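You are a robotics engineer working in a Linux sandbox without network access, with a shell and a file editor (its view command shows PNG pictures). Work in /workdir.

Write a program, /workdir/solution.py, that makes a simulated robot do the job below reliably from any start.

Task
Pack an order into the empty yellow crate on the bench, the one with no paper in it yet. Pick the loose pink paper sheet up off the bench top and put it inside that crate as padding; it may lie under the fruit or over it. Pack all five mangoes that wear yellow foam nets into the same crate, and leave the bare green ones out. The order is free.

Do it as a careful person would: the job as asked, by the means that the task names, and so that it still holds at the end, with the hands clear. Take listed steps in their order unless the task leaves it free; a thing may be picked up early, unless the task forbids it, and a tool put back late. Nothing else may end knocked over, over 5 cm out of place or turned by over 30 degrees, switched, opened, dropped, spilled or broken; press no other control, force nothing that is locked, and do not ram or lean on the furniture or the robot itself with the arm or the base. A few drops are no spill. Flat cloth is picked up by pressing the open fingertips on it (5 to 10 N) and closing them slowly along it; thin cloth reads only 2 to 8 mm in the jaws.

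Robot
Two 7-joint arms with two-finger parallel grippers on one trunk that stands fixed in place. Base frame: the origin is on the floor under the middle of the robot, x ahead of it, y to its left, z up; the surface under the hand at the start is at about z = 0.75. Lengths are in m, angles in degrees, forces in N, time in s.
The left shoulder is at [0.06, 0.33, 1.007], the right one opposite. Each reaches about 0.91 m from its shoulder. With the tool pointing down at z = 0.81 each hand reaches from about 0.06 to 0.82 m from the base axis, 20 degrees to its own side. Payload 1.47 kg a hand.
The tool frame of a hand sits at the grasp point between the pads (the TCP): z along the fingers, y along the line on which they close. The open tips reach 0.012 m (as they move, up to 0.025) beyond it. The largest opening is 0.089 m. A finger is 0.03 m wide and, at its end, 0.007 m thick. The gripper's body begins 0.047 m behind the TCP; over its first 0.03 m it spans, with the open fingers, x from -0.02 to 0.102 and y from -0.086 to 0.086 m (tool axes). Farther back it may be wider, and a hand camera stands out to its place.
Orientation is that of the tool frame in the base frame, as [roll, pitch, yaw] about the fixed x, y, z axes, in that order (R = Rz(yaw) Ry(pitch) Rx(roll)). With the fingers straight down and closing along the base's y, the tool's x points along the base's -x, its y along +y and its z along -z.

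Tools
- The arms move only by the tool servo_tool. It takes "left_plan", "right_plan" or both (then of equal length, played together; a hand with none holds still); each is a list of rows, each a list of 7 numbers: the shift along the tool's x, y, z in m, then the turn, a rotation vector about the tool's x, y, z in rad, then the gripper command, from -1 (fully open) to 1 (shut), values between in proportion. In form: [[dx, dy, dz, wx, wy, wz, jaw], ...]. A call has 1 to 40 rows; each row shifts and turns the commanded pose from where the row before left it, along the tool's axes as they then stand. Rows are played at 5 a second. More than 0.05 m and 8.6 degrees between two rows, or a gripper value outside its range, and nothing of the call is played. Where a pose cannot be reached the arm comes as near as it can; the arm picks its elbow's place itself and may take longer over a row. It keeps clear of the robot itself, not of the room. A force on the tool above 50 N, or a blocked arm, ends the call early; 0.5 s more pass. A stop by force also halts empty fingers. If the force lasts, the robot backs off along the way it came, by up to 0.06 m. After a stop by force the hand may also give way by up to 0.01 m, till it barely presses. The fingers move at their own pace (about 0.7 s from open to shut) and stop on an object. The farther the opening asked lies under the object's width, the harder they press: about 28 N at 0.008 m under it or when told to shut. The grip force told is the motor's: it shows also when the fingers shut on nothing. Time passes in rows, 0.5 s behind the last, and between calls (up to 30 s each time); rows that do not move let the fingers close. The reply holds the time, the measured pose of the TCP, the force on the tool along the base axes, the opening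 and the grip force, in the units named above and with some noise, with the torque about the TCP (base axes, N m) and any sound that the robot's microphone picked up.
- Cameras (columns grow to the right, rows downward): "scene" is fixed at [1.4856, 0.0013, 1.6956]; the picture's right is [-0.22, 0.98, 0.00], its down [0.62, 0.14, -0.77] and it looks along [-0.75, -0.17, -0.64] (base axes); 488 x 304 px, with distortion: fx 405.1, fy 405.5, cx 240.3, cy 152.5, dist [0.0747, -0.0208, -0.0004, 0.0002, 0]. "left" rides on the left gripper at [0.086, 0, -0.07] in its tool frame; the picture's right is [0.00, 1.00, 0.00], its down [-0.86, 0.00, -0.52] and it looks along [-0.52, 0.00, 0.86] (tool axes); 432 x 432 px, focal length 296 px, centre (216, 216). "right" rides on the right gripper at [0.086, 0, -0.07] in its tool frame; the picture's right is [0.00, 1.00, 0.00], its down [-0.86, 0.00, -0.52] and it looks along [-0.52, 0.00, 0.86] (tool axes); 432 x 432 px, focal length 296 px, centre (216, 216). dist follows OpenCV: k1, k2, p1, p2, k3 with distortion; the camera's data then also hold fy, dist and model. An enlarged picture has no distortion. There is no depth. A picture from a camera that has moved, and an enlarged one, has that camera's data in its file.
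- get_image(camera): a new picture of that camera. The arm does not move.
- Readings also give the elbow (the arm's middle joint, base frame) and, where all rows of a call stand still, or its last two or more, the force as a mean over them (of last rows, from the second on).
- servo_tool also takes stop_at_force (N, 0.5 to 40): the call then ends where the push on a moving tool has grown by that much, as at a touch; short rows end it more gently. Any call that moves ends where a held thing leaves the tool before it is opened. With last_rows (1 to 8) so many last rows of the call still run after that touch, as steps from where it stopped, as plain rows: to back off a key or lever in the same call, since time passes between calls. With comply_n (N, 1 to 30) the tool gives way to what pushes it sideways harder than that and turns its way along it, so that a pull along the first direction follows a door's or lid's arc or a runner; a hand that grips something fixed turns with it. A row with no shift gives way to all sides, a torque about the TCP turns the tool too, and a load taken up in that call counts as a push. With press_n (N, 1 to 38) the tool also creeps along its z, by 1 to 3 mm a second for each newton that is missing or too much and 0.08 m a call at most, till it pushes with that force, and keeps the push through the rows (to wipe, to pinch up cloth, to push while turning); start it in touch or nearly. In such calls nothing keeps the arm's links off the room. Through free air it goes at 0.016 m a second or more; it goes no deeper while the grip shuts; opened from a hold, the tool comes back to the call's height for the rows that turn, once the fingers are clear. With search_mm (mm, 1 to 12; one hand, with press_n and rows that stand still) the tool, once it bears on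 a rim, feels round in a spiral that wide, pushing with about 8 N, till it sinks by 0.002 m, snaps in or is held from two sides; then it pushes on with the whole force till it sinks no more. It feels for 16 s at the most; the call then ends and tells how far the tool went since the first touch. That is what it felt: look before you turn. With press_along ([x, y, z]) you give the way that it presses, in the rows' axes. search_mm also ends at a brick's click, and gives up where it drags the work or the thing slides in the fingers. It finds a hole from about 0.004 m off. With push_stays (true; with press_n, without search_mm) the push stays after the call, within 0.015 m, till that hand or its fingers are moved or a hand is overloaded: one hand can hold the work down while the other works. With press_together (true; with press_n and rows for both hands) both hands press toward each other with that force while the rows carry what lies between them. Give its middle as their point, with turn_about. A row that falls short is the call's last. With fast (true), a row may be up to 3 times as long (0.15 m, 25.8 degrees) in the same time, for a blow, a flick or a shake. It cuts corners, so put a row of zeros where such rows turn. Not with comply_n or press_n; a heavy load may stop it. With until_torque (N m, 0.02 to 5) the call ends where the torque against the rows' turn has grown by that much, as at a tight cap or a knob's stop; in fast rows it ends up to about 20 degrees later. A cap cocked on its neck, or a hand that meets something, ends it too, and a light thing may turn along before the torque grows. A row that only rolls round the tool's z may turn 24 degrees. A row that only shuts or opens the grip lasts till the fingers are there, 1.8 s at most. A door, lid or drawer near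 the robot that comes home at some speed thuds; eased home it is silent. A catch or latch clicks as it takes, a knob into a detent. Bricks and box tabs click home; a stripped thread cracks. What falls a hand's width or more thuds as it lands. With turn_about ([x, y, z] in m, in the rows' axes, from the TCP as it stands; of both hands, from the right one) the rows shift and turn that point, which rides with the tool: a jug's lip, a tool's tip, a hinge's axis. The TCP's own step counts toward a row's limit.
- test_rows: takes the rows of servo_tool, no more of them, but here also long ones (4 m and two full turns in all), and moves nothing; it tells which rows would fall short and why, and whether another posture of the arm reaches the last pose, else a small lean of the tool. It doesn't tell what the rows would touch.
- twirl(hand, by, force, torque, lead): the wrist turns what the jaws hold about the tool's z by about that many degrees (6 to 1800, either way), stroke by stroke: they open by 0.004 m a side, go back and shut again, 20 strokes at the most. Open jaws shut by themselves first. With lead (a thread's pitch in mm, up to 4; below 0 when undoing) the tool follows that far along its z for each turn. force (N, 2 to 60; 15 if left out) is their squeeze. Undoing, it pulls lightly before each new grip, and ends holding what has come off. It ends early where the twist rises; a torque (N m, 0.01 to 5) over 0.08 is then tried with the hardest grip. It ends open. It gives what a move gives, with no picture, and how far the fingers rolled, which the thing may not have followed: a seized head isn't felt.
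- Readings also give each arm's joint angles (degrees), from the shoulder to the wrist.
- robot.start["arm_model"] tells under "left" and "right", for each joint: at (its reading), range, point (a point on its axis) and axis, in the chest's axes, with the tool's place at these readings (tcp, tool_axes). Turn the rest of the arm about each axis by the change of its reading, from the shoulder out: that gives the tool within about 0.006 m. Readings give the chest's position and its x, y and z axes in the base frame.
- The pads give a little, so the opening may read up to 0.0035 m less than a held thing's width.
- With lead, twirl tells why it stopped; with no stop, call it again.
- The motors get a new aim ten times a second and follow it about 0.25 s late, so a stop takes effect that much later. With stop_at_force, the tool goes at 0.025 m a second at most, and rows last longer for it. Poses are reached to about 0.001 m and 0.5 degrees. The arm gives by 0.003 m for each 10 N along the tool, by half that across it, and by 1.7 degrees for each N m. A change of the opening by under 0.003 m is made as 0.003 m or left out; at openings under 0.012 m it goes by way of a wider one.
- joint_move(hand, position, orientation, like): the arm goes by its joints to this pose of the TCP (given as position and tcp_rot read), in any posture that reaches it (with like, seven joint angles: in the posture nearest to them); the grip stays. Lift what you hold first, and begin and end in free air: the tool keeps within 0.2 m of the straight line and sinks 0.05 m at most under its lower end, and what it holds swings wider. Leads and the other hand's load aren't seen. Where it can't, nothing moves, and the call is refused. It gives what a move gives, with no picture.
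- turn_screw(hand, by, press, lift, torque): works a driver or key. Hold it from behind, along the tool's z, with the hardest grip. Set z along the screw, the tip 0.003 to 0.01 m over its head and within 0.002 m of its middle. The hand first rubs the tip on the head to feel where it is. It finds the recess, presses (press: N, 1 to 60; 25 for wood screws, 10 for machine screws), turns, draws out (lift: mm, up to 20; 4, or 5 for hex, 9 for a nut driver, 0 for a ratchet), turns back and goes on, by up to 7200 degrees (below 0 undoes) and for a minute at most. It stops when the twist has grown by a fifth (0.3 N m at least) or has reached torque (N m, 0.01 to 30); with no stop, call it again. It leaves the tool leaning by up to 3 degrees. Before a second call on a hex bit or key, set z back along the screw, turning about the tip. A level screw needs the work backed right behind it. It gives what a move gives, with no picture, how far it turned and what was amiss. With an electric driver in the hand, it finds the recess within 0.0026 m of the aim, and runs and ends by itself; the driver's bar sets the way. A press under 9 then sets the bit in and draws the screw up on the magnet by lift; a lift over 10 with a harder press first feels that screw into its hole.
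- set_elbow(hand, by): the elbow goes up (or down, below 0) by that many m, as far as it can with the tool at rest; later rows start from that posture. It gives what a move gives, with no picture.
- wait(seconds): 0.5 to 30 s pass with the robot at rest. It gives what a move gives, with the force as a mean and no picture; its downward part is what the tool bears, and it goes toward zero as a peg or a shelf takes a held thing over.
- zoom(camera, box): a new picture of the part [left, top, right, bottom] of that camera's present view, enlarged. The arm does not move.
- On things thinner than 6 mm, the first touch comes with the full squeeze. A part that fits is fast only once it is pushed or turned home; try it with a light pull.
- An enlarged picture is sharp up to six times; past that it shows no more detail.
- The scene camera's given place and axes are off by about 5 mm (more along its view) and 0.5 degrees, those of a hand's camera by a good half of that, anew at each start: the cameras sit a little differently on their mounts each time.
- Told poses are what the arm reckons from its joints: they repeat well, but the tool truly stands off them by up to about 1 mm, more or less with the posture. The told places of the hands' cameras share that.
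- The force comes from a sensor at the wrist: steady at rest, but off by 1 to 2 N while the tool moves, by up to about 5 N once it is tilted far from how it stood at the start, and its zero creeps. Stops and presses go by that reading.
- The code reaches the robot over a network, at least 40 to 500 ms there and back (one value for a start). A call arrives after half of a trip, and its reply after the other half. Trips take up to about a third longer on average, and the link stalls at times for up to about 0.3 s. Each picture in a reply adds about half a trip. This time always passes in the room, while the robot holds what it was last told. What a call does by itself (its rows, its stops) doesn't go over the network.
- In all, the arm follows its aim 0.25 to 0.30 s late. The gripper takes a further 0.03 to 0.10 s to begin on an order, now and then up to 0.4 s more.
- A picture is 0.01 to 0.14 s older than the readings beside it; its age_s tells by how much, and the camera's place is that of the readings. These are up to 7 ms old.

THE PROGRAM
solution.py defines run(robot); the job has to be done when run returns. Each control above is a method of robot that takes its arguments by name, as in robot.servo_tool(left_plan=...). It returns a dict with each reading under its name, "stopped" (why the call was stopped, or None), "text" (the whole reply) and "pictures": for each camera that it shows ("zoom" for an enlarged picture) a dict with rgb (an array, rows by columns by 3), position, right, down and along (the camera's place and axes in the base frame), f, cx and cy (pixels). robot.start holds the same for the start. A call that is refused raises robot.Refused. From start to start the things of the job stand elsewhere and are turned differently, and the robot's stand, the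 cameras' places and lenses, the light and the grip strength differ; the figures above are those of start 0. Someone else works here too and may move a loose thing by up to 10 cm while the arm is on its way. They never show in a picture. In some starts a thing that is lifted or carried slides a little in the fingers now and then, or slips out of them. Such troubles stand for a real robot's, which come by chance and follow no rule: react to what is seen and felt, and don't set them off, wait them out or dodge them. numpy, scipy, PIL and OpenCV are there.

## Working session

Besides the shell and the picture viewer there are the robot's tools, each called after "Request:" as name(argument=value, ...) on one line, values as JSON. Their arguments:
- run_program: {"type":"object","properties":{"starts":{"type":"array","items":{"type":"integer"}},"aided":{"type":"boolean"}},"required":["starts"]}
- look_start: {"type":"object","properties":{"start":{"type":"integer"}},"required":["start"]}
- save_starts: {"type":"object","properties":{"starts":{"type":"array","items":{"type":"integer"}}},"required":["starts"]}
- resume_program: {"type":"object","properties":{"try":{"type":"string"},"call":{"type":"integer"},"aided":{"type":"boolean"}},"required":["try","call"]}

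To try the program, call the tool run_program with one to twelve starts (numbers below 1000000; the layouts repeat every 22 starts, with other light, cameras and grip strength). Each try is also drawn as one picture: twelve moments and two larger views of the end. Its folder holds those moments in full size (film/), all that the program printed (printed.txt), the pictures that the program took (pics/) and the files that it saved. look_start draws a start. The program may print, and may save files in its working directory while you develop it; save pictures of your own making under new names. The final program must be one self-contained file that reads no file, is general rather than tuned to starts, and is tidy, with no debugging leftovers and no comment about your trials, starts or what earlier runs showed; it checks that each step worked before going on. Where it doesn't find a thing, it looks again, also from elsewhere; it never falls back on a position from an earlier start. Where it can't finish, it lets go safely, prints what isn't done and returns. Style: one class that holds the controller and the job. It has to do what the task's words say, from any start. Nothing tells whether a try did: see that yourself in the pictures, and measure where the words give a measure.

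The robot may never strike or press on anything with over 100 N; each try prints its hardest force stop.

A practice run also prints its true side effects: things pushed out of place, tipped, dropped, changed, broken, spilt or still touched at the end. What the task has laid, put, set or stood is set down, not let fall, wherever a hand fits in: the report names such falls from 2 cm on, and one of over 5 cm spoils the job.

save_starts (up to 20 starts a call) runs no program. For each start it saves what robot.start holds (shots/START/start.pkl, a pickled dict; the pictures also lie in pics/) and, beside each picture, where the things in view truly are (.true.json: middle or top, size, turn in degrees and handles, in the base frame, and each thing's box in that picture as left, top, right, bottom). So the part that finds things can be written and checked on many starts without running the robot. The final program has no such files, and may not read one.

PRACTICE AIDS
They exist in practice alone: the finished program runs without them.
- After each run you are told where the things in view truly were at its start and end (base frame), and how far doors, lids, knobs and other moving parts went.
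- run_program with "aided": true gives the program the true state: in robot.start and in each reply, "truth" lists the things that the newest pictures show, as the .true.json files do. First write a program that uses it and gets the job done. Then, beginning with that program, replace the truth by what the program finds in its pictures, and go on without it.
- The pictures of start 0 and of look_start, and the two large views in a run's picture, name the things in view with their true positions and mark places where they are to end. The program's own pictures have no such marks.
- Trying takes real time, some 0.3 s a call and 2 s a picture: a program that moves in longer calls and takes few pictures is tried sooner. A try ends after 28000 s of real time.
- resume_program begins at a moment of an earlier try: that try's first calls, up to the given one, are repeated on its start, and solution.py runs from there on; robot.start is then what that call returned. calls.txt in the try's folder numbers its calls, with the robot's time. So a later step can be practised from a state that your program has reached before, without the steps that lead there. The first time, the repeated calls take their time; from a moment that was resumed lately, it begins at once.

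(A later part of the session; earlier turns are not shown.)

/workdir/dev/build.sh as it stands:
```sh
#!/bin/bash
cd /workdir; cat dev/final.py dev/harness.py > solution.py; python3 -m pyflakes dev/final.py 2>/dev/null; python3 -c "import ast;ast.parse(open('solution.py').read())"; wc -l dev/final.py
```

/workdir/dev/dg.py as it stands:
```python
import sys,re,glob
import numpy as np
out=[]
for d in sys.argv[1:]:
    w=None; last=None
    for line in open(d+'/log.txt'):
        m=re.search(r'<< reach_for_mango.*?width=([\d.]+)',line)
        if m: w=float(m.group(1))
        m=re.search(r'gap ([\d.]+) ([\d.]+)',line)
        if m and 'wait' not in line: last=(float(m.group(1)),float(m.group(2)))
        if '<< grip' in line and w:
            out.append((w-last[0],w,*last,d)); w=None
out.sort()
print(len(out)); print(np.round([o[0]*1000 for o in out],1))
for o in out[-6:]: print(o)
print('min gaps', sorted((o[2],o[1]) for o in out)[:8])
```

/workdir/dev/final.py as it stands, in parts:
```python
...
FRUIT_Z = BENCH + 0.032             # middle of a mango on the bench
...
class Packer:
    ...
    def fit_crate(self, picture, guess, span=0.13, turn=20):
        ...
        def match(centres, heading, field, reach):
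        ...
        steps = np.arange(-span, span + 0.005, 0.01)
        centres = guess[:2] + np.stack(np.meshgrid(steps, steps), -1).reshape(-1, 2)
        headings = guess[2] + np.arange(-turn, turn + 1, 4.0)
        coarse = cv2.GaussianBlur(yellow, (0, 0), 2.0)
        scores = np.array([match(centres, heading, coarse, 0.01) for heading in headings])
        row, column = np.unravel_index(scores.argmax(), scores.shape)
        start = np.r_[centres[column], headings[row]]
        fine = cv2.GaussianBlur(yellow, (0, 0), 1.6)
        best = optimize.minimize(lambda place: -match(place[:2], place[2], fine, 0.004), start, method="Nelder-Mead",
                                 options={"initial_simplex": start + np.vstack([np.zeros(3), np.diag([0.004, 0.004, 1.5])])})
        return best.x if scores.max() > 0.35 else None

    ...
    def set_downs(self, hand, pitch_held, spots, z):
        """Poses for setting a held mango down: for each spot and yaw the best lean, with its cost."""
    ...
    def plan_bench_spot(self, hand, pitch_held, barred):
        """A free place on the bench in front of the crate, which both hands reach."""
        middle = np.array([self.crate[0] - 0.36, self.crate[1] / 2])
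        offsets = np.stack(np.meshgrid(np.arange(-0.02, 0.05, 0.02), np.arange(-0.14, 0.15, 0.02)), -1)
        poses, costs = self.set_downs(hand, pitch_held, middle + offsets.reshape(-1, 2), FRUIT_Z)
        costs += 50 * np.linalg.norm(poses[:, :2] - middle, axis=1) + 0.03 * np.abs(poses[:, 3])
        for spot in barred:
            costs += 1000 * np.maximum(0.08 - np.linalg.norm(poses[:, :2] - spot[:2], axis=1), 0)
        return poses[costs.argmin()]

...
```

View /workdir/dev/ends018.png

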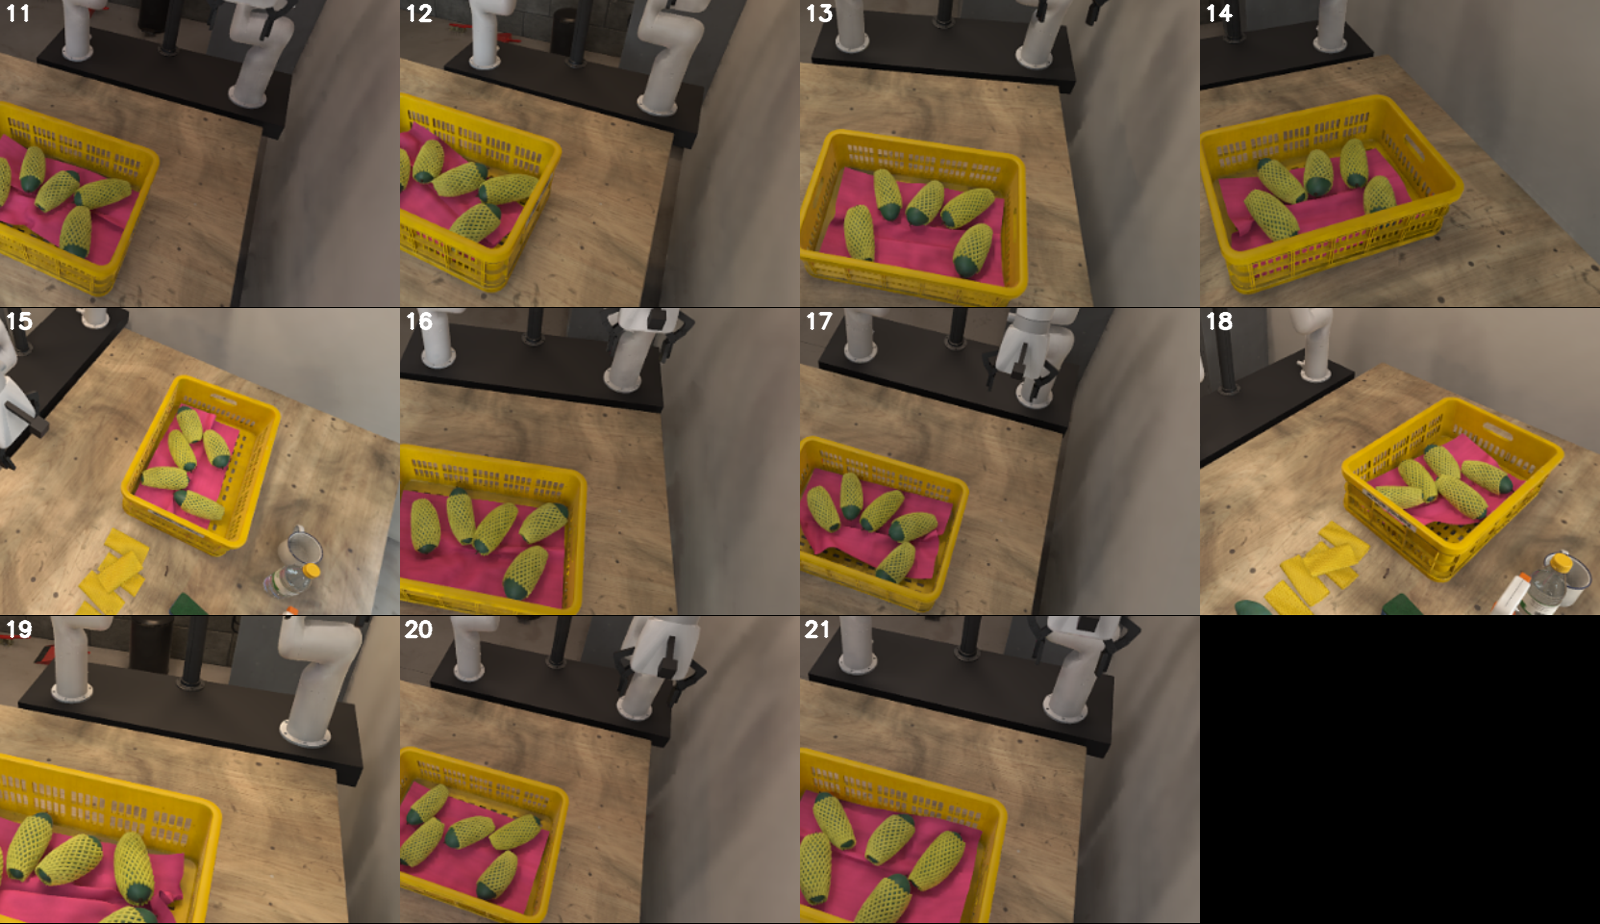

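```bash
cd /workdir && cp dev/final.py dev/final_v018.py && sh dev/build.sh && python3 -c "print([n%22 for n in [22018,689432,17108,93345,330013,516043,880034,12225,199996,733343,2725,977788]])"
```

```text
956 dev/final.py
[18, 18, 14, 21, 13, 11, 12, 15, 16, 17, 19, 20]
```

Request:
run_program(starts=[22018,689432,17108,93345,330013,516043,880034,12225,199996,733343,2725,977788])

```text
start 22018: the program ran to its end; ended at 416 s after 176 calls; force stops 0; side effects: none; picture: runs/019_start22018/film.png
truly, at the start (base frame, m): pink paper sheet middle [0.39, 0.1, 0.751], its own corners [[0.236, 0.322, 0.75], [0.244, -0.128, 0.75], [0.544, -0.122, 0.75], [0.536, 0.328, 0.75]], 100% lying open; crate marked MEDIUM middle [0.78, 0.088, 0.825], turned 86.0 degrees; sleeved mango middle [0.358, 0.546, 0.782], turned 178.0 degrees; sleeved mango middle [0.341, 0.399, 0.781], turned 152.0 degrees; sleeved mango middle [0.751, 0.484, 0.782], turned 69.0 degrees; sleeved mango middle [0.36, -0.239, 0.782], turned -12.0 degrees; sleeved mango middle [0.323, -0.571, 0.779], turned 114.0 degrees
truly, at the end (base frame, m): pink paper sheet middle [0.777, 0.071, 0.771], its own corners [[0.729, 0.313, 0.787], [0.612, -0.117, 0.761], [0.83, -0.15, 0.835], [0.921, 0.244, 0.823]], 74% lying open; crate marked MEDIUM middle [0.78, 0.088, 0.825], turned 86.0 degrees; sleeved mango middle [0.799, 0.236, 0.795], turned -162.0 degrees; sleeved mango middle [0.731, 0.16, 0.789], turned 149.0 degrees; sleeved mango middle [0.725, 0.06, 0.79], turned 22.0 degrees; sleeved mango middle [0.817, -0.037, 0.79], turned 19.0 degrees; sleeved mango middle [0.691, -0.035, 0.788], turned -141.0 degrees
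The order is packed.

start 689432: the program ran to its end; ended at 348 s after 185 calls; force stops 0; side effects: none; picture: runs/019_start689432/film.png
truly, at the start (base frame, m): pink paper sheet middle [0.39, 0.1, 0.751], its own corners [[0.236, 0.322, 0.75], [0.244, -0.128, 0.75], [0.544, -0.122, 0.75], [0.536, 0.327, 0.75]], 100% lying open; crate marked MEDIUM middle [0.78, 0.088, 0.825], turned 86.0 degrees; sleeved mango middle [0.358, 0.546, 0.782], turned 178.0 degrees; sleeved mango middle [0.341, 0.399, 0.781], turned 152.0 degrees; sleeved mango middle [0.751, 0.484, 0.782], turned 69.0 degrees; sleeved mango middle [0.36, -0.24, 0.782], turned -12.0 degrees; sleeved mango middle [0.323, -0.571, 0.779], turned 114.0 degrees
truly, at the end (base frame, m): pink paper sheet middle [0.769, 0.081, 0.773], its own corners [[0.689, 0.29, 0.845], [0.708, -0.059, 0.762], [0.837, -0.153, 0.8], [0.922, 0.272, 0.785]], 75% lying open; crate marked MEDIUM middle [0.78, 0.088, 0.825], turned 86.0 degrees; sleeved mango middle [0.717, 0.178, 0.791], turned 155.0 degrees; sleeved mango middle [0.716, 0.074, 0.789], turned 152.0 degrees; sleeved mango middle [0.855, 0.198, 0.791], turned -23.0 degrees; sleeved mango middle [0.826, -0.036, 0.79], turned 18.0 degrees; sleeved mango middle [0.697, -0.037, 0.788], turned -138.0 degrees
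truly, parts that move: spray bottle trigger turns from 0 (shut) to 20 (open) degrees: -0 at the start, -0 to -0 on the way, -0 at the end
The order is packed.

start 17108: the program ran to its end; ended at 345 s after 165 calls; force stops 0; side effects: none; picture: runs/019_start17108/film.png
truly, at the start (base frame, m): pink paper sheet middle [0.39, 0.0, 0.751], its own corners [[0.236, 0.222, 0.75], [0.244, -0.228, 0.75], [0.544, -0.222, 0.75], [0.536, 0.227, 0.75]], 100% lying open; crate marked MEDIUM middle [0.75, 0.0, 0.825], turned -90.0 degrees; sleeved mango middle [0.305, 0.44, 0.782], turned -41.0 degrees; sleeved mango middle [0.328, 0.29, 0.781], turned -1.0 degrees; sleeved mango middle [0.744, 0.407, 0.782], turned 57.0 degrees; sleeved mango middle [0.399, -0.311, 0.782], turned 1.0 degrees; sleeved mango middle [0.348, -0.475, 0.779], turned 134.0 degrees
truly, at the end (base frame, m): pink paper sheet middle [0.759, -0.007, 0.768], its own corners [[0.66, 0.232, 0.772], [0.608, -0.214, 0.759], [0.849, -0.235, 0.775], [0.908, 0.193, 0.822]], 87% lying open; crate marked MEDIUM middle [0.75, 0.0, 0.825], turned -90.0 degrees; sleeved mango middle [0.685, 0.088, 0.791], turned -31.0 degrees; sleeved mango middle [0.677, -0.017, 0.789], turned 25.0 degrees; sleeved mango middle [0.773, 0.172, 0.79], turned -59.0 degrees; sleeved mango middle [0.782, -0.153, 0.791], turned 51.0 degrees; sleeved mango middle [0.688, -0.118, 0.793], turned -157.0 degrees
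truly, parts that move: spray bottle trigger turns from 0 (shut) to 20 (open) degrees: -0 at the start, -0 to -0 on the way, -0 at the end
The order is packed.

start 93345: the program ran to its end; ended at 315 s after 162 calls; force stops 0; side effects: none; picture: runs/019_start93345/film.png
truly, at the start (base frame, m): pink paper sheet middle [0.39, -0.1, 0.751], its own corners [[0.236, 0.122, 0.75], [0.244, -0.328, 0.75], [0.544, -0.322, 0.75], [0.536, 0.128, 0.75]], 100% lying open; crate marked MEDIUM middle [0.742, -0.037, 0.825], turned -90.0 degrees; sleeved mango middle [0.467, 0.325, 0.782], turned 96.0 degrees; sleeved mango middle [0.308, 0.32, 0.781], turned -165.0 degrees; sleeved mango middle [0.614, 0.331, 0.782], turned -93.0 degrees; sleeved mango middle [0.518, -0.417, 0.782], turned -180.0 degrees; sleeved mango middle [0.447, -0.608, 0.779], turned 57.0 degrees
truly, at the end (base frame, m): pink paper sheet middle [0.742, -0.031, 0.769], its own corners [[0.616, 0.186, 0.758], [0.638, -0.245, 0.821], [0.866, -0.211, 0.818], [0.837, 0.185, 0.802]], 77% lying open; crate marked MEDIUM middle [0.742, -0.037, 0.825], turned -90.0 degrees; sleeved mango middle [0.683, 0.095, 0.791], turned 157.0 degrees; sleeved mango middle [0.824, 0.102, 0.789], turned 158.0 degrees; sleeved mango middle [0.674, -0.018, 0.791], turned 159.0 degrees; sleeved mango middle [0.792, -0.149, 0.791], turned -159.0 degrees; sleeved mango middle [0.678, -0.122, 0.79], turned -157.0 degrees
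truly, parts that move: fruit scale tare button slides from 0 (shut) to 2 (open) mm: -0 at the start, -0 to -0 on the way, -0 at the end
The order is packed.

start 330013: the program ran to its end; ended at 339 s after 163 calls; force stops 0; side effects: none; picture: runs/019_start330013/film.png
truly, at the start (base frame, m): pink paper sheet middle [0.39, -0.1, 0.751], its own corners [[0.236, 0.122, 0.75], [0.244, -0.328, 0.75], [0.544, -0.322, 0.75], [0.536, 0.127, 0.75]], 100% lying open; crate marked MEDIUM middle [0.781, -0.034, 0.825], turned -93.0 degrees; sleeved mango middle [0.335, 0.363, 0.782], turned -1.0 degrees; sleeved mango middle [0.368, 0.198, 0.781], turned 0.0 degrees; sleeved mango middle [0.622, 0.351, 0.782], turned -5.0 degrees; sleeved mango middle [0.31, -0.519, 0.782], turned 75.0 degrees; sleeved mango middle [0.395, -0.744, 0.779], turned -112.0 degrees
truly, at the end (base frame, m): pink paper sheet middle [0.806, -0.034, 0.768], its own corners [[0.647, 0.172, 0.779], [0.717, -0.253, 0.811], [0.921, -0.259, 0.777], [0.943, 0.184, 0.796]], 87% lying open; crate marked MEDIUM middle [0.781, -0.034, 0.825], turned -93.0 degrees; sleeved mango middle [0.724, 0.119, 0.791], turned 19.0 degrees; sleeved mango middle [0.835, 0.074, 0.79], turned 0.0 degrees; sleeved mango middle [0.734, -0.012, 0.79], turned -21.0 degrees; sleeved mango middle [0.71, -0.147, 0.79], turned -160.0 degrees; sleeved mango middle [0.844, -0.17, 0.788], turned 36.0 degrees
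truly, parts that move: spray bottle trigger turns from 0 (shut) to 20 (open) degrees: -0 at the start, -0 to -0 on the way, -0 at the end
The order is packed.

start 516043: the program ran to its end; ended at 393 s after 167 calls; force stops 0; side effects: none; picture: runs/019_start516043/film.png
truly, at the start (base frame, m): pink paper sheet middle [0.39, -0.1, 0.751], its own corners [[0.236, 0.122, 0.75], [0.244, -0.328, 0.75], [0.544, -0.322, 0.75], [0.536, 0.127, 0.75]], 100% lying open; crate marked MEDIUM middle [0.75, -0.1, 0.825], turned -90.0 degrees; sleeved mango middle [0.275, 0.291, 0.782], turned 1.0 degrees; sleeved mango middle [0.428, 0.294, 0.781], turned 82.0 degrees; sleeved mango middle [0.757, 0.286, 0.782], turned 132.0 degrees; sleeved mango middle [0.276, -0.452, 0.782], turned -136.0 degrees; sleeved mango middle [0.475, -0.583, 0.779], turned -104.0 degrees
truly, at the end (base frame, m): pink paper sheet middle [0.759, -0.101, 0.772], its own corners [[0.692, 0.134, 0.778], [0.593, -0.277, 0.815], [0.842, -0.338, 0.821], [0.906, 0.104, 0.788]], 82% lying open; crate marked MEDIUM middle [0.75, -0.1, 0.825], turned -90.0 degrees; sleeved mango middle [0.815, 0.025, 0.791], turned 48.0 degrees; sleeved mango middle [0.687, 0.037, 0.789], turned -51.0 degrees; sleeved mango middle [0.707, -0.068, 0.792], turned 148.0 degrees; sleeved mango middle [0.693, -0.162, 0.794], turned 180.0 degrees; sleeved mango middle [0.758, -0.232, 0.788], turned 18.0 degrees
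truly, parts that move: spray bottle trigger turns from 0 (shut) to 20 (open) degrees: -0 at the start, -0 to -0 on the way, -0 at the end
The order is packed.

start 880034: the program ran to its end; ended at 404 s after 175 calls; force stops 0; side effects: none; picture: runs/019_start880034/film.png
truly, at the start (base frame, m): pink paper sheet middle [0.39, -0.1, 0.751], its own corners [[0.236, 0.122, 0.75], [0.244, -0.328, 0.75], [0.544, -0.322, 0.75], [0.536, 0.127, 0.75]], 100% lying open; crate marked MEDIUM middle [0.75, -0.1, 0.825], turned -90.0 degrees; sleeved mango middle [0.352, 0.35, 0.782], turned 169.0 degrees; sleeved mango middle [0.43, 0.205, 0.781], turned 15.0 degrees; sleeved mango middle [0.789, 0.23, 0.782], turned 163.0 degrees; sleeved mango middle [0.43, -0.449, 0.782], turned 32.0 degrees; sleeved mango middle [0.232, -0.613, 0.779], turned -91.0 degrees
truly, at the end (base frame, m): pink paper sheet middle [0.776, -0.093, 0.77], its own corners [[0.644, 0.12, 0.78], [0.651, -0.313, 0.785], [0.908, -0.293, 0.829], [0.879, 0.134, 0.76]], 81% lying open; crate marked MEDIUM middle [0.75, -0.1, 0.825], turned -90.0 degrees; sleeved mango middle [0.69, 0.025, 0.79], turned 157.0 degrees; sleeved mango middle [0.688, -0.08, 0.789], turned -46.0 degrees; sleeved mango middle [0.828, 0.037, 0.79], turned 156.0 degrees; sleeved mango middle [0.671, -0.247, 0.79], turned 45.0 degrees; sleeved mango middle [0.811, -0.22, 0.788], turned 22.0 degrees
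The order is packed.

start 12225: the program ran to its end; ended at 360 s after 188 calls; force stops 0; side effects: none; picture: runs/019_start12225/film.png
truly, at the start (base frame, m): pink paper sheet middle [0.39, -0.15, 0.751], its own corners [[0.236, 0.072, 0.75], [0.244, -0.378, 0.75], [0.544, -0.372, 0.75], [0.536, 0.078, 0.75]], 100% lying open; crate marked MEDIUM middle [0.753, -0.136, 0.825], turned 96.0 degrees; sleeved mango middle [0.288, 0.297, 0.782], turned -180.0 degrees; sleeved mango middle [0.368, 0.148, 0.781], turned 0.0 degrees; sleeved mango middle [0.537, 0.252, 0.782], turned -76.0 degrees; sleeved mango middle [0.303, -0.473, 0.782], turned -4.0 degrees; sleeved mango middle [0.381, -0.67, 0.779], turned 109.0 degrees
truly, at the end (base frame, m): pink paper sheet middle [0.757, -0.145, 0.774], its own corners [[0.635, 0.084, 0.766], [0.618, -0.357, 0.803], [0.883, -0.307, 0.837], [0.891, 0.055, 0.835]], 84% lying open; crate marked MEDIUM middle [0.753, -0.136, 0.825], turned 96.0 degrees; sleeved mango middle [0.727, -0.265, 0.792], turned -172.0 degrees; sleeved mango middle [0.693, -0.118, 0.789], turned -52.0 degrees; sleeved mango middle [0.673, 0.012, 0.79], turned -36.0 degrees; sleeved mango middle [0.8, -0.066, 0.791], turned 6.0 degrees; sleeved mango middle [0.835, -0.186, 0.788], turned -173.0 degrees
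The order is packed.

start 199996: the program ran to its end; ended at 331 s after 167 calls; force stops 0; side effects: none; picture: runs/019_start199996/film.png
truly, at the start (base frame, m): pink paper sheet middle [0.39, -0.05, 0.751], its own corners [[0.236, 0.172, 0.75], [0.244, -0.278, 0.75], [0.544, -0.272, 0.75], [0.536, 0.177, 0.75]], 100% lying open; crate marked MEDIUM middle [0.75, -0.05, 0.825], turned -90.0 degrees; sleeved mango middle [0.415, 0.382, 0.782], turned 68.0 degrees; sleeved mango middle [0.368, 0.248, 0.781], turned 0.0 degrees; sleeved mango middle [0.579, 0.393, 0.782], turned -107.0 degrees; sleeved mango middle [0.427, -0.376, 0.782], turned 17.0 degrees; sleeved mango middle [0.345, -0.664, 0.779], turned 108.0 degrees
truly, at the end (base frame, m): pink paper sheet middle [0.757, -0.058, 0.771], its own corners [[0.662, 0.169, 0.769], [0.631, -0.265, 0.759], [0.841, -0.264, 0.845], [0.893, 0.15, 0.785]], 75% lying open; crate marked MEDIUM middle [0.75, -0.05, 0.825], turned -90.0 degrees; sleeved mango middle [0.668, -0.019, 0.79], turned -35.0 degrees; sleeved mango middle [0.663, 0.09, 0.789], turned -40.0 degrees; sleeved mango middle [0.804, 0.067, 0.79], turned 155.0 degrees; sleeved mango middle [0.681, -0.147, 0.791], turned 22.0 degrees; sleeved mango middle [0.803, -0.164, 0.788], turned -157.0 degrees
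truly, parts that move: spray bottle trigger turns from 0 (shut) to 20 (open) degrees: -0 at the start, -0 to -0 on the way, -0 at the end
The order is packed.

start 733343: the program ran to its end; ended at 341 s after 168 calls; force stops 0; side effects: none; picture: runs/019_start733343/film.png
truly, at the start (base frame, m): pink paper sheet middle [0.39, -0.05, 0.751], its own corners [[0.236, 0.172, 0.75], [0.244, -0.278, 0.75], [0.544, -0.272, 0.75], [0.536, 0.177, 0.75]], 100% lying open; crate marked MEDIUM middle [0.75, -0.05, 0.825], turned -90.0 degrees; sleeved mango middle [0.305, 0.387, 0.782], turned -66.0 degrees; sleeved mango middle [0.329, 0.25, 0.781], turned 2.0 degrees; sleeved mango middle [0.67, 0.345, 0.782], turned -13.0 degrees; sleeved mango middle [0.275, -0.351, 0.782], turned -149.0 degrees; sleeved mango middle [0.42, -0.654, 0.779], turned -43.0 degrees
truly, at the end (base frame, m): pink paper sheet middle [0.783, -0.045, 0.773], its own corners [[0.603, 0.124, 0.766], [0.714, -0.264, 0.788], [0.906, -0.232, 0.818], [0.855, 0.186, 0.797]], 72% lying open; crate marked MEDIUM middle [0.75, -0.05, 0.825], turned -90.0 degrees; sleeved mango middle [0.685, 0.085, 0.79], turned -56.0 degrees; sleeved mango middle [0.694, -0.018, 0.789], turned -12.0 degrees; sleeved mango middle [0.833, 0.007, 0.79], turned -27.0 degrees; sleeved mango middle [0.684, -0.118, 0.79], turned -156.0 degrees; sleeved mango middle [0.772, -0.178, 0.788], turned 22.0 degrees
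The order is packed.

start 2725: the program ran to its end; ended at 370 s after 167 calls; force stops 0; side effects: none; picture: runs/019_start2725/film.png
truly, at the start (base frame, m): pink paper sheet middle [0.39, -0.1, 0.751], its own corners [[0.236, 0.122, 0.75], [0.244, -0.328, 0.75], [0.544, -0.322, 0.75], [0.536, 0.127, 0.75]], 100% lying open; crate marked MEDIUM middle [0.75, -0.1, 0.825], turned -90.0 degrees; sleeved mango middle [0.285, 0.301, 0.782], turned 177.0 degrees; sleeved mango middle [0.4, 0.166, 0.781], turned -1.0 degrees; sleeved mango middle [0.608, 0.224, 0.782], turned -176.0 degrees; sleeved mango middle [0.496, -0.42, 0.782], turned -1.0 degrees; sleeved mango middle [0.302, -0.561, 0.779], turned -161.0 degrees
truly, at the end (base frame, m): pink paper sheet middle [0.783, -0.099, 0.773], its own corners [[0.654, 0.133, 0.762], [0.644, -0.313, 0.795], [0.868, -0.322, 0.857], [0.9, 0.115, 0.811]], 88% lying open; crate marked MEDIUM middle [0.75, -0.1, 0.825], turned -90.0 degrees; sleeved mango middle [0.722, -0.078, 0.791], turned 157.0 degrees; sleeved mango middle [0.69, 0.044, 0.789], turned -22.0 degrees; sleeved mango middle [0.834, 0.056, 0.79], turned 163.0 degrees; sleeved mango middle [0.767, -0.239, 0.79], turned 23.0 degrees; sleeved mango middle [0.688, -0.172, 0.788], turned -158.0 degrees
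truly, parts that move: spray bottle trigger turns from 0 (shut) to 20 (open) degrees: -0 at the start, -0 to -0 on the way, -0 at the end
The order is packed.

start 977788: the program ran to its end; ended at 343 s after 166 calls; force stops 0; side effects: none; picture: runs/019_start977788/film.png
truly, at the start (base frame, m): pink paper sheet middle [0.39, -0.1, 0.751], its own corners [[0.236, 0.122, 0.75], [0.244, -0.328, 0.75], [0.544, -0.322, 0.75], [0.536, 0.127, 0.75]], 100% lying open; crate marked MEDIUM middle [0.75, -0.1, 0.825], turned -90.0 degrees; sleeved mango middle [0.263, 0.191, 0.782], turned -16.0 degrees; sleeved mango middle [0.499, 0.261, 0.781], turned -102.0 degrees; sleeved mango middle [0.708, 0.236, 0.782], turned 21.0 degrees; sleeved mango middle [0.35, -0.37, 0.782], turned 1.0 degrees; sleeved mango middle [0.3, -0.726, 0.779], turned -70.0 degrees
truly, at the end (base frame, m): pink paper sheet middle [0.72, -0.097, 0.775], its own corners [[0.593, 0.113, 0.815], [0.626, -0.316, 0.835], [0.831, -0.224, 0.807], [0.808, 0.123, 0.807]], 76% lying open; crate marked MEDIUM middle [0.75, -0.1, 0.825], turned -90.0 degrees; sleeved mango middle [0.692, -0.052, 0.791], turned -3.0 degrees; sleeved mango middle [0.835, 0.024, 0.789], turned 153.0 degrees; sleeved mango middle [0.688, 0.046, 0.792], turned -46.0 degrees; sleeved mango middle [0.749, -0.227, 0.79], turned 21.0 degrees; sleeved mango middle [0.685, -0.15, 0.788], turned 22.0 degrees
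The order is packed.
```

```bash
cd /workdir && python3 dev/sum.py runs/019_start* 2>&1 | grep -v "stop_at_force': 6.5\|setdown" | cut -c1-230; python3 dev/dg.py runs/019_start* | tail -4
```

```text
===== runs/019_start12225
ext max 0.469 grip max 15.6 jm 6
  l [ -8 -51  -5  43 -49  14 -83] [ 51  62  46 174  16  88  68]
  r [ -27  -54  -52   45  -31   14 -103] [ 38  60  34 173  15  85  61]
  pinch ['gap 0.0021 10.9', 'gap 0.0081 4.3', 'gap 0.0021 25.9', 'gap 0.0081 4.5']
  slots ['l1.96', 'l1.19', 'r0.09', 'r0.06', 'r2.00', 'r2.01'] relays 1 room ['0.027', '0.027', '0.027', '0.027', '0.027', '0.027']
  surveys ['0+5', '0+5S', '1+4S', '2+3S', '2+3S', '3+2S', '4+1S', '5+0S']
===== runs/019_start17108
ext max 0.468 grip max 13.5 jm 6
  l [-29 -50 -17  46 -28  19 -86] [ 21  57  27 173  14  83  60]
  r [-26 -42 -56  48 -29  11 -77] [ 58  56  16 167   8  91  44]
  pinch ['gap 0.004 5.2', 'gap 0.005 0.1', 'gap 0.004 4.4', 'gap 0.0017 26.7']
   111 << sight [{place=[  0.307   0.442 136.216] netted=True whole=True quality=1.833 width=0.077}, False]
  slots ['l0.02', 'l1.62', 'l1.69', 'r1.16', 'r0.03'] relays 0 room ['0.027', '0.027', '0.027', '0.027', '0.027']
  surveys ['0+5', '0+5S', '1+4S', '2+3S', '3+2S', '4+1S', '5+0S']
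===== runs/019_start199996
ext max 0.466 grip max 13.5 jm 7
  l [-32 -44  -4  46 -37  11 -67] [ 34  62  34 168   6  82  82]
  r [-25 -37 -55  47 -29  14 -85] [ 57  56  12 157  18  90  39]
  pinch ['gap 0.0054 2.8', 'gap 0.0082 4.5', 'gap 0.0017 20.4', 'gap 0.0071 4.0']
  slots ['l0.05', 'l0.17', 'l1.97', 'r0.96', 'r0.00'] relays 0 room ['0.027', '0.027', '0.027', '0.027', '0.027']
  surveys ['0+5', '0+5S', '1+4S', '2+3S', '3+2S', '4+1S', '5+0S']
===== runs/019_start22018
ext max 0.48 grip max 14.6 jm 10
  l [-21 -47 -32  47 -20  16 -88] [ 40  57  26 172  22  82  61]
  r [ -30  -45  -55   46  -33   13 -122] [ 56  64  29 168  10  89  46]
  pinch ['gap 0.0068 0.2', 'gap 0.0065 8.0', 'gap 0.002 23.3', 'gap 0.0065 7.4']
   189 << sight [{place=[  0.355   0.548 176.343] netted=True whole=True quality=1.802 width=0.075}, False]
  slots ['l0.08', 'l1.32', 'l0.37', 'r0.43', 'r2.99'] relays 0 room ['0.027', '0.027', '0.026', '0.027', '0.027']
  surveys ['0+5', '0+5S', '1+4S', '2+3S', '3+2S', '4+1S', '5+0S']
===== runs/019_start2725
ext max 0.462 grip max 14.4 jm 9
  l [ -7 -48 -15  47 -40  15 -61] [ 57  65  33 174  53  89  51]
  r [-22 -36 -52  47 -21  17 -83] [ 38  54  17 160  17  86  33]
  pinch ['gap 0.0069 3.1', 'gap 0.0071 5.3', 'gap 0.0069 3.1', 'gap 0.0071 4.8']
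  slots ['l0.29', 'l2.97', 'l6.65', 'r0.25', 'r0.04'] relays 0 room ['0.027', '0.027', '0.006', '0.027', '0.027']
  surveys ['0+5', '0+5S', '1+4S', '2+3S', '3+2S', '4+1S', '5+0S']
===== runs/019_start330013
ext max 0.466 grip max 15.0 jm 7
  l [ -9 -49 -11  46 -41  12 -68] [ 39  65  36 173  14  86  45]
  r [-38 -35 -54  47 -25  22 -77] [ 46  62  20 162   8  86  93]
  pinch ['gap 0.0061 0.0', 'gap 0.004 0.9', 'gap 0.0014 27.3', 'gap 0.0014 28.4']
  slots ['l0.97', 'l3.11', 'l1.81', 'r3.31', 'r0.02'] relays 0 room ['0.027', '0.027', '0.027', '0.027', '0.027']
  surveys ['0+5', '0+5S', '1+4S', '2+3S', '3+2S', '4+1S', '5+0S']
===== runs/019_start516043
ext max 0.464 grip max 14.5 jm 7
  l [-26 -51 -13  45 -44  28 -61] [ 54  63  41 176   9  90 112]
  r [-13 -59 -57  46 -32  22 -84] [ 38  51  18 174   6  85  84]
  pinch ['gap 0.0068 2.5', 'gap 0.0075 6.2', 'gap 0.0016 21.9', 'gap 0.0072 5.4']
  slots ['l1.04', 'l0.13', 'l8.55', 'r0.05', 'r1.13'] relays 0 room ['0.027', '0.020', '0.027', '0.027', '0.027']
  surveys ['0+5', '0+5S', '1+4S', '2+3S', '3+2S', '4+1S', '5+0S']
===== runs/019_start689432
ext max 0.48 grip max 15.4 jm 12
  l [-22 -45 -31  46 -19  15 -84] [ 35  63  27 170  23  94  58]
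  r [ -29  -43  -46   46  -32   13 -121] [ 44  66  29 168   9  84  45]
  pinch ['gap 0.0715 0.2', 'gap 0.0691 0.6', 'gap 0.0045 2.8', 'gap 0.0045 5.0']
   68    #32 servo_tool t=49.0 {'press_n': 7} stopped in row 8 (left hand): the held thing left the tool; the commanded pose is now the measured one 
  pinch ['gap 0.0045 2.8', 'gap 0.0045 5.0', 'gap 0.0016 27.7', 'gap 0.0016 28.2']
  slots ['l0.08', 'l0.08', 'l2.00', 'r1.31', 'r2.99'] relays 0 room ['0.027', '0.027', '0.026', '0.027', '0.027']
  surveys ['0+5', '0+5S', '1+4S', '2+3S', '3+2S', '4+1S', '5+0S']
===== runs/019_start733343
ext max 0.466 grip max 13.6 jm 11
  l [-34 -52 -11  47 -33  12 -99] [ 50  66  34 175  15  80  48]
  r [-19 -49 -54  46 -33  20 -87] [ 60  53   4 173  17  92  38]
  pinch ['gap 0.0064 2.0', 'gap 0.0061 4.1', 'gap 0.0016 20.4', 'gap 0.0058 2.9']
  slots ['l2.94', 'l0.06', 'l0.16', 'r0.22', 'r2.04'] relays 0 room ['0.027', '0.014', '0.027', '0.027', '0.016']
  surveys ['0+5', '0+5S', '1+4S', '2+3S', '3+2S', '4+1S', '5+0S']
===== runs/019_start880034
ext max 0.467 grip max 15.2 jm 11
  l [ -7 -49 -19  46 -38  12 -60] [ 59  64  21 173  24  81  53]
  r [-42 -39 -50  47 -27  15 -84] [ 36  55  23 164  29  85  54]
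  pinch ['gap 0.0057 1.6', 'gap 0.0067 4.5', 'gap 0.0016 28.0', 'gap 0.0065 4.0']
   418 << set_down False
  slots ['l0.08', 'l1.44', 'l2.19', 'r1.01', 'r0.04', 'r1.22'] relays 0 room ['0.027', '0.027', '0.008', '0.027', '0.027']
  surveys ['0+5', '0+5S', '1+4S', '2+3S', '3+2S', '4+1S', '5+0S']
===== runs/019_start93345
ext max 0.46 grip max 14.1 jm 8
  l [ -14  -49   -4   46  -33   27 -106] [ 37  64  39 175  21  83 102]
  r [-16 -37 -54  50 -29  17 -84] [ 58  53  12 156  15  90  98]
  pinch ['gap 0.006 8.2', 'gap 0.0088 11.7', 'gap 0.002 27.4', 'gap 0.0064 6.5']
  slots ['l0.06', 'l0.06', 'l4.14', 'r0.96', 'r0.00'] relays 0 room ['0.027', '0.027', '0.028', '0.027', '0.027']
  surveys ['0+5', '0+5S', '1+4S', '2+3S', '3+2S', '4+1S', '5+0S']
===== runs/019_start977788
ext max 0.461 grip max 15.1 jm 6
  l [-21 -56  -1  45 -41  25 -60] [ 46  69  45 173  38  87 110]
  r [-20 -50 -55  51 -29  10 -96] [ 55  49   7 173  23  91  36]
  pinch ['gap 0.0067 8.8', 'gap 0.0052 6.6', 'gap 0.0019 28.0', 'gap 0.0052 6.5']
  slots ['l2.97', 'l3.68', 'l1.08', 'r0.05', 'r0.05'] relays 0 room ['0.027', '0.028', '0.013', '0.027', '0.027']
  surveys ['0+5', '0+5S', '1+4S', '2+3S', '3+2S', '4+1S', '5+0S']
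(0.0116, 0.078, 0.0664, 11.1, 'runs/019_start93345')
(0.011700000000000002, 0.079, 0.0673, 11.9, 'runs/019_start330013')
(0.011999999999999997, 0.079, 0.067, 13.4, 'runs/019_start977788')
min gaps [(0.0592, 0.069), (0.0603, 0.067), (0.0605, 0.069), (0.0608, 0.069), (0.0608, 0.07), (0.0609, 0.069), (0.0611, 0.068), (0.0611, 0.069)]
```

```bash
cd /workdir && python3 - <<'E'
p='dev/final.py'; s=open(p).read()
old='''        best = optimize.minimize(lambda place: -match(place[:2], place[2], fine, 0.004), start, method="Nelder-Mead",
                                 options={"initial_simplex": start + np.vstack([np.zeros(3), np.diag([0.004, 0.004, 1.5])])})
'''
new='''        simplex = start + np.vstack([np.zeros(3), np.diag([0.004, 0.004, 1.5])])
        best = optimize.minimize(lambda place: -match(place[:2], place[2], fine, 0.004), start,
                                 method="Nelder-Mead", options={"initial_simplex": simplex})
'''
assert old in s; s=s.replace(old,new)
old='''        poses, costs = self.set_downs(hand, pitch_held, middle + offsets.reshape(-1, 2), FRUIT_Z)
'''
new=old+'''        if not len(poses):
            raise RuntimeError("no place on the bench can be reached")
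'''
assert old in s; s=s.replace(old,new)
open(p,'w').write(s)
import ast,re
t=ast.parse(s)
names=[n.name for n in ast.walk(t) if isinstance(n,ast.FunctionDef)]+[x.id for n in t.body if isinstance(n,ast.Assign) for x in n.targets]
print('unused:',[n for n in names if len(re.findall(r'\b'+n+r'\b',s))<2])
for f in ast.walk(t):
    if isinstance(f,ast.FunctionDef):
        st={n.id for n in ast.walk(f) if isinstance(n,ast.Name) and isinstance(n.ctx,ast.Store)}|{a.arg for a in f.args.args}
        ld={n.id for n in ast.walk(f) if isinstance(n,ast.Name) and isinstance(n.ctx,ast.Load)}
        if st-ld-{'_'}: print(f.name,st-ld)
print(max(map(len,s.split('\n'))), [w for w in ('open(','truth','pickle','sleep','trial') if w in s])
E
cp dev/final.py solution.py; md5sum solution.py; grep -n "#" solution.py | cut -c1-130; python3 -c "print([n%22 for n in [70004,123457,245803,314162,401211,555562,618033,707107,777789,866026,904321,999983]])"
```

```text
unused: ['__init__']
119 []
79e2dccc76db1f7c8f79bde9ec545ab1  solution.py
19:OPEN = 0.0887                       # widest opening of the jaws
20:WALL_SIDE_LIMIT = 0.465             # the room's wall runs close by the left arm
24:FRUIT_Z = BENCH + 0.032             # middle of a mango on the bench
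25:PACKED_Z = FRUIT_Z + 0.01           # and of one in the crate
27:CARRY_Z = RIM + 0.125               # clears the rim even with a mango that hangs on end
28:STAND_OFF = 0.085                   # the fingers start their last approach this far back
29:CRATE_RIM = np.array([0.176, 0.256])    # half sizes, across and along
31:MANGO = np.array([0.075, 0.035])        # half length and half width
32:NET_GIVE = 0.005                    # a foam net may be brushed, a wall may not
34:PITCH = 10.0                        # usual lean of a grasp; leaning fingers reach farther
35:GRIP = 11.0                         # N: holds a mango without bruising it
44:CELL = 0.0025                       # pictures are redrawn from above on this grid
66:    # ---------------------------------------------------------------- geometry
123:    # ---------------------------------------------------------------- arms
266:    # ---------------------------------------------------------------- seeing
527:    # ---------------------------------------------------------------- planning
676:    # ---------------------------------------------------------------- the sheet
763:    # ---------------------------------------------------------------- the mangoes
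912:    # ---------------------------------------------------------------- the job
[0, 15, 19, 2, 19, 18, 9, 5, 1, 18, 11, 17]
```

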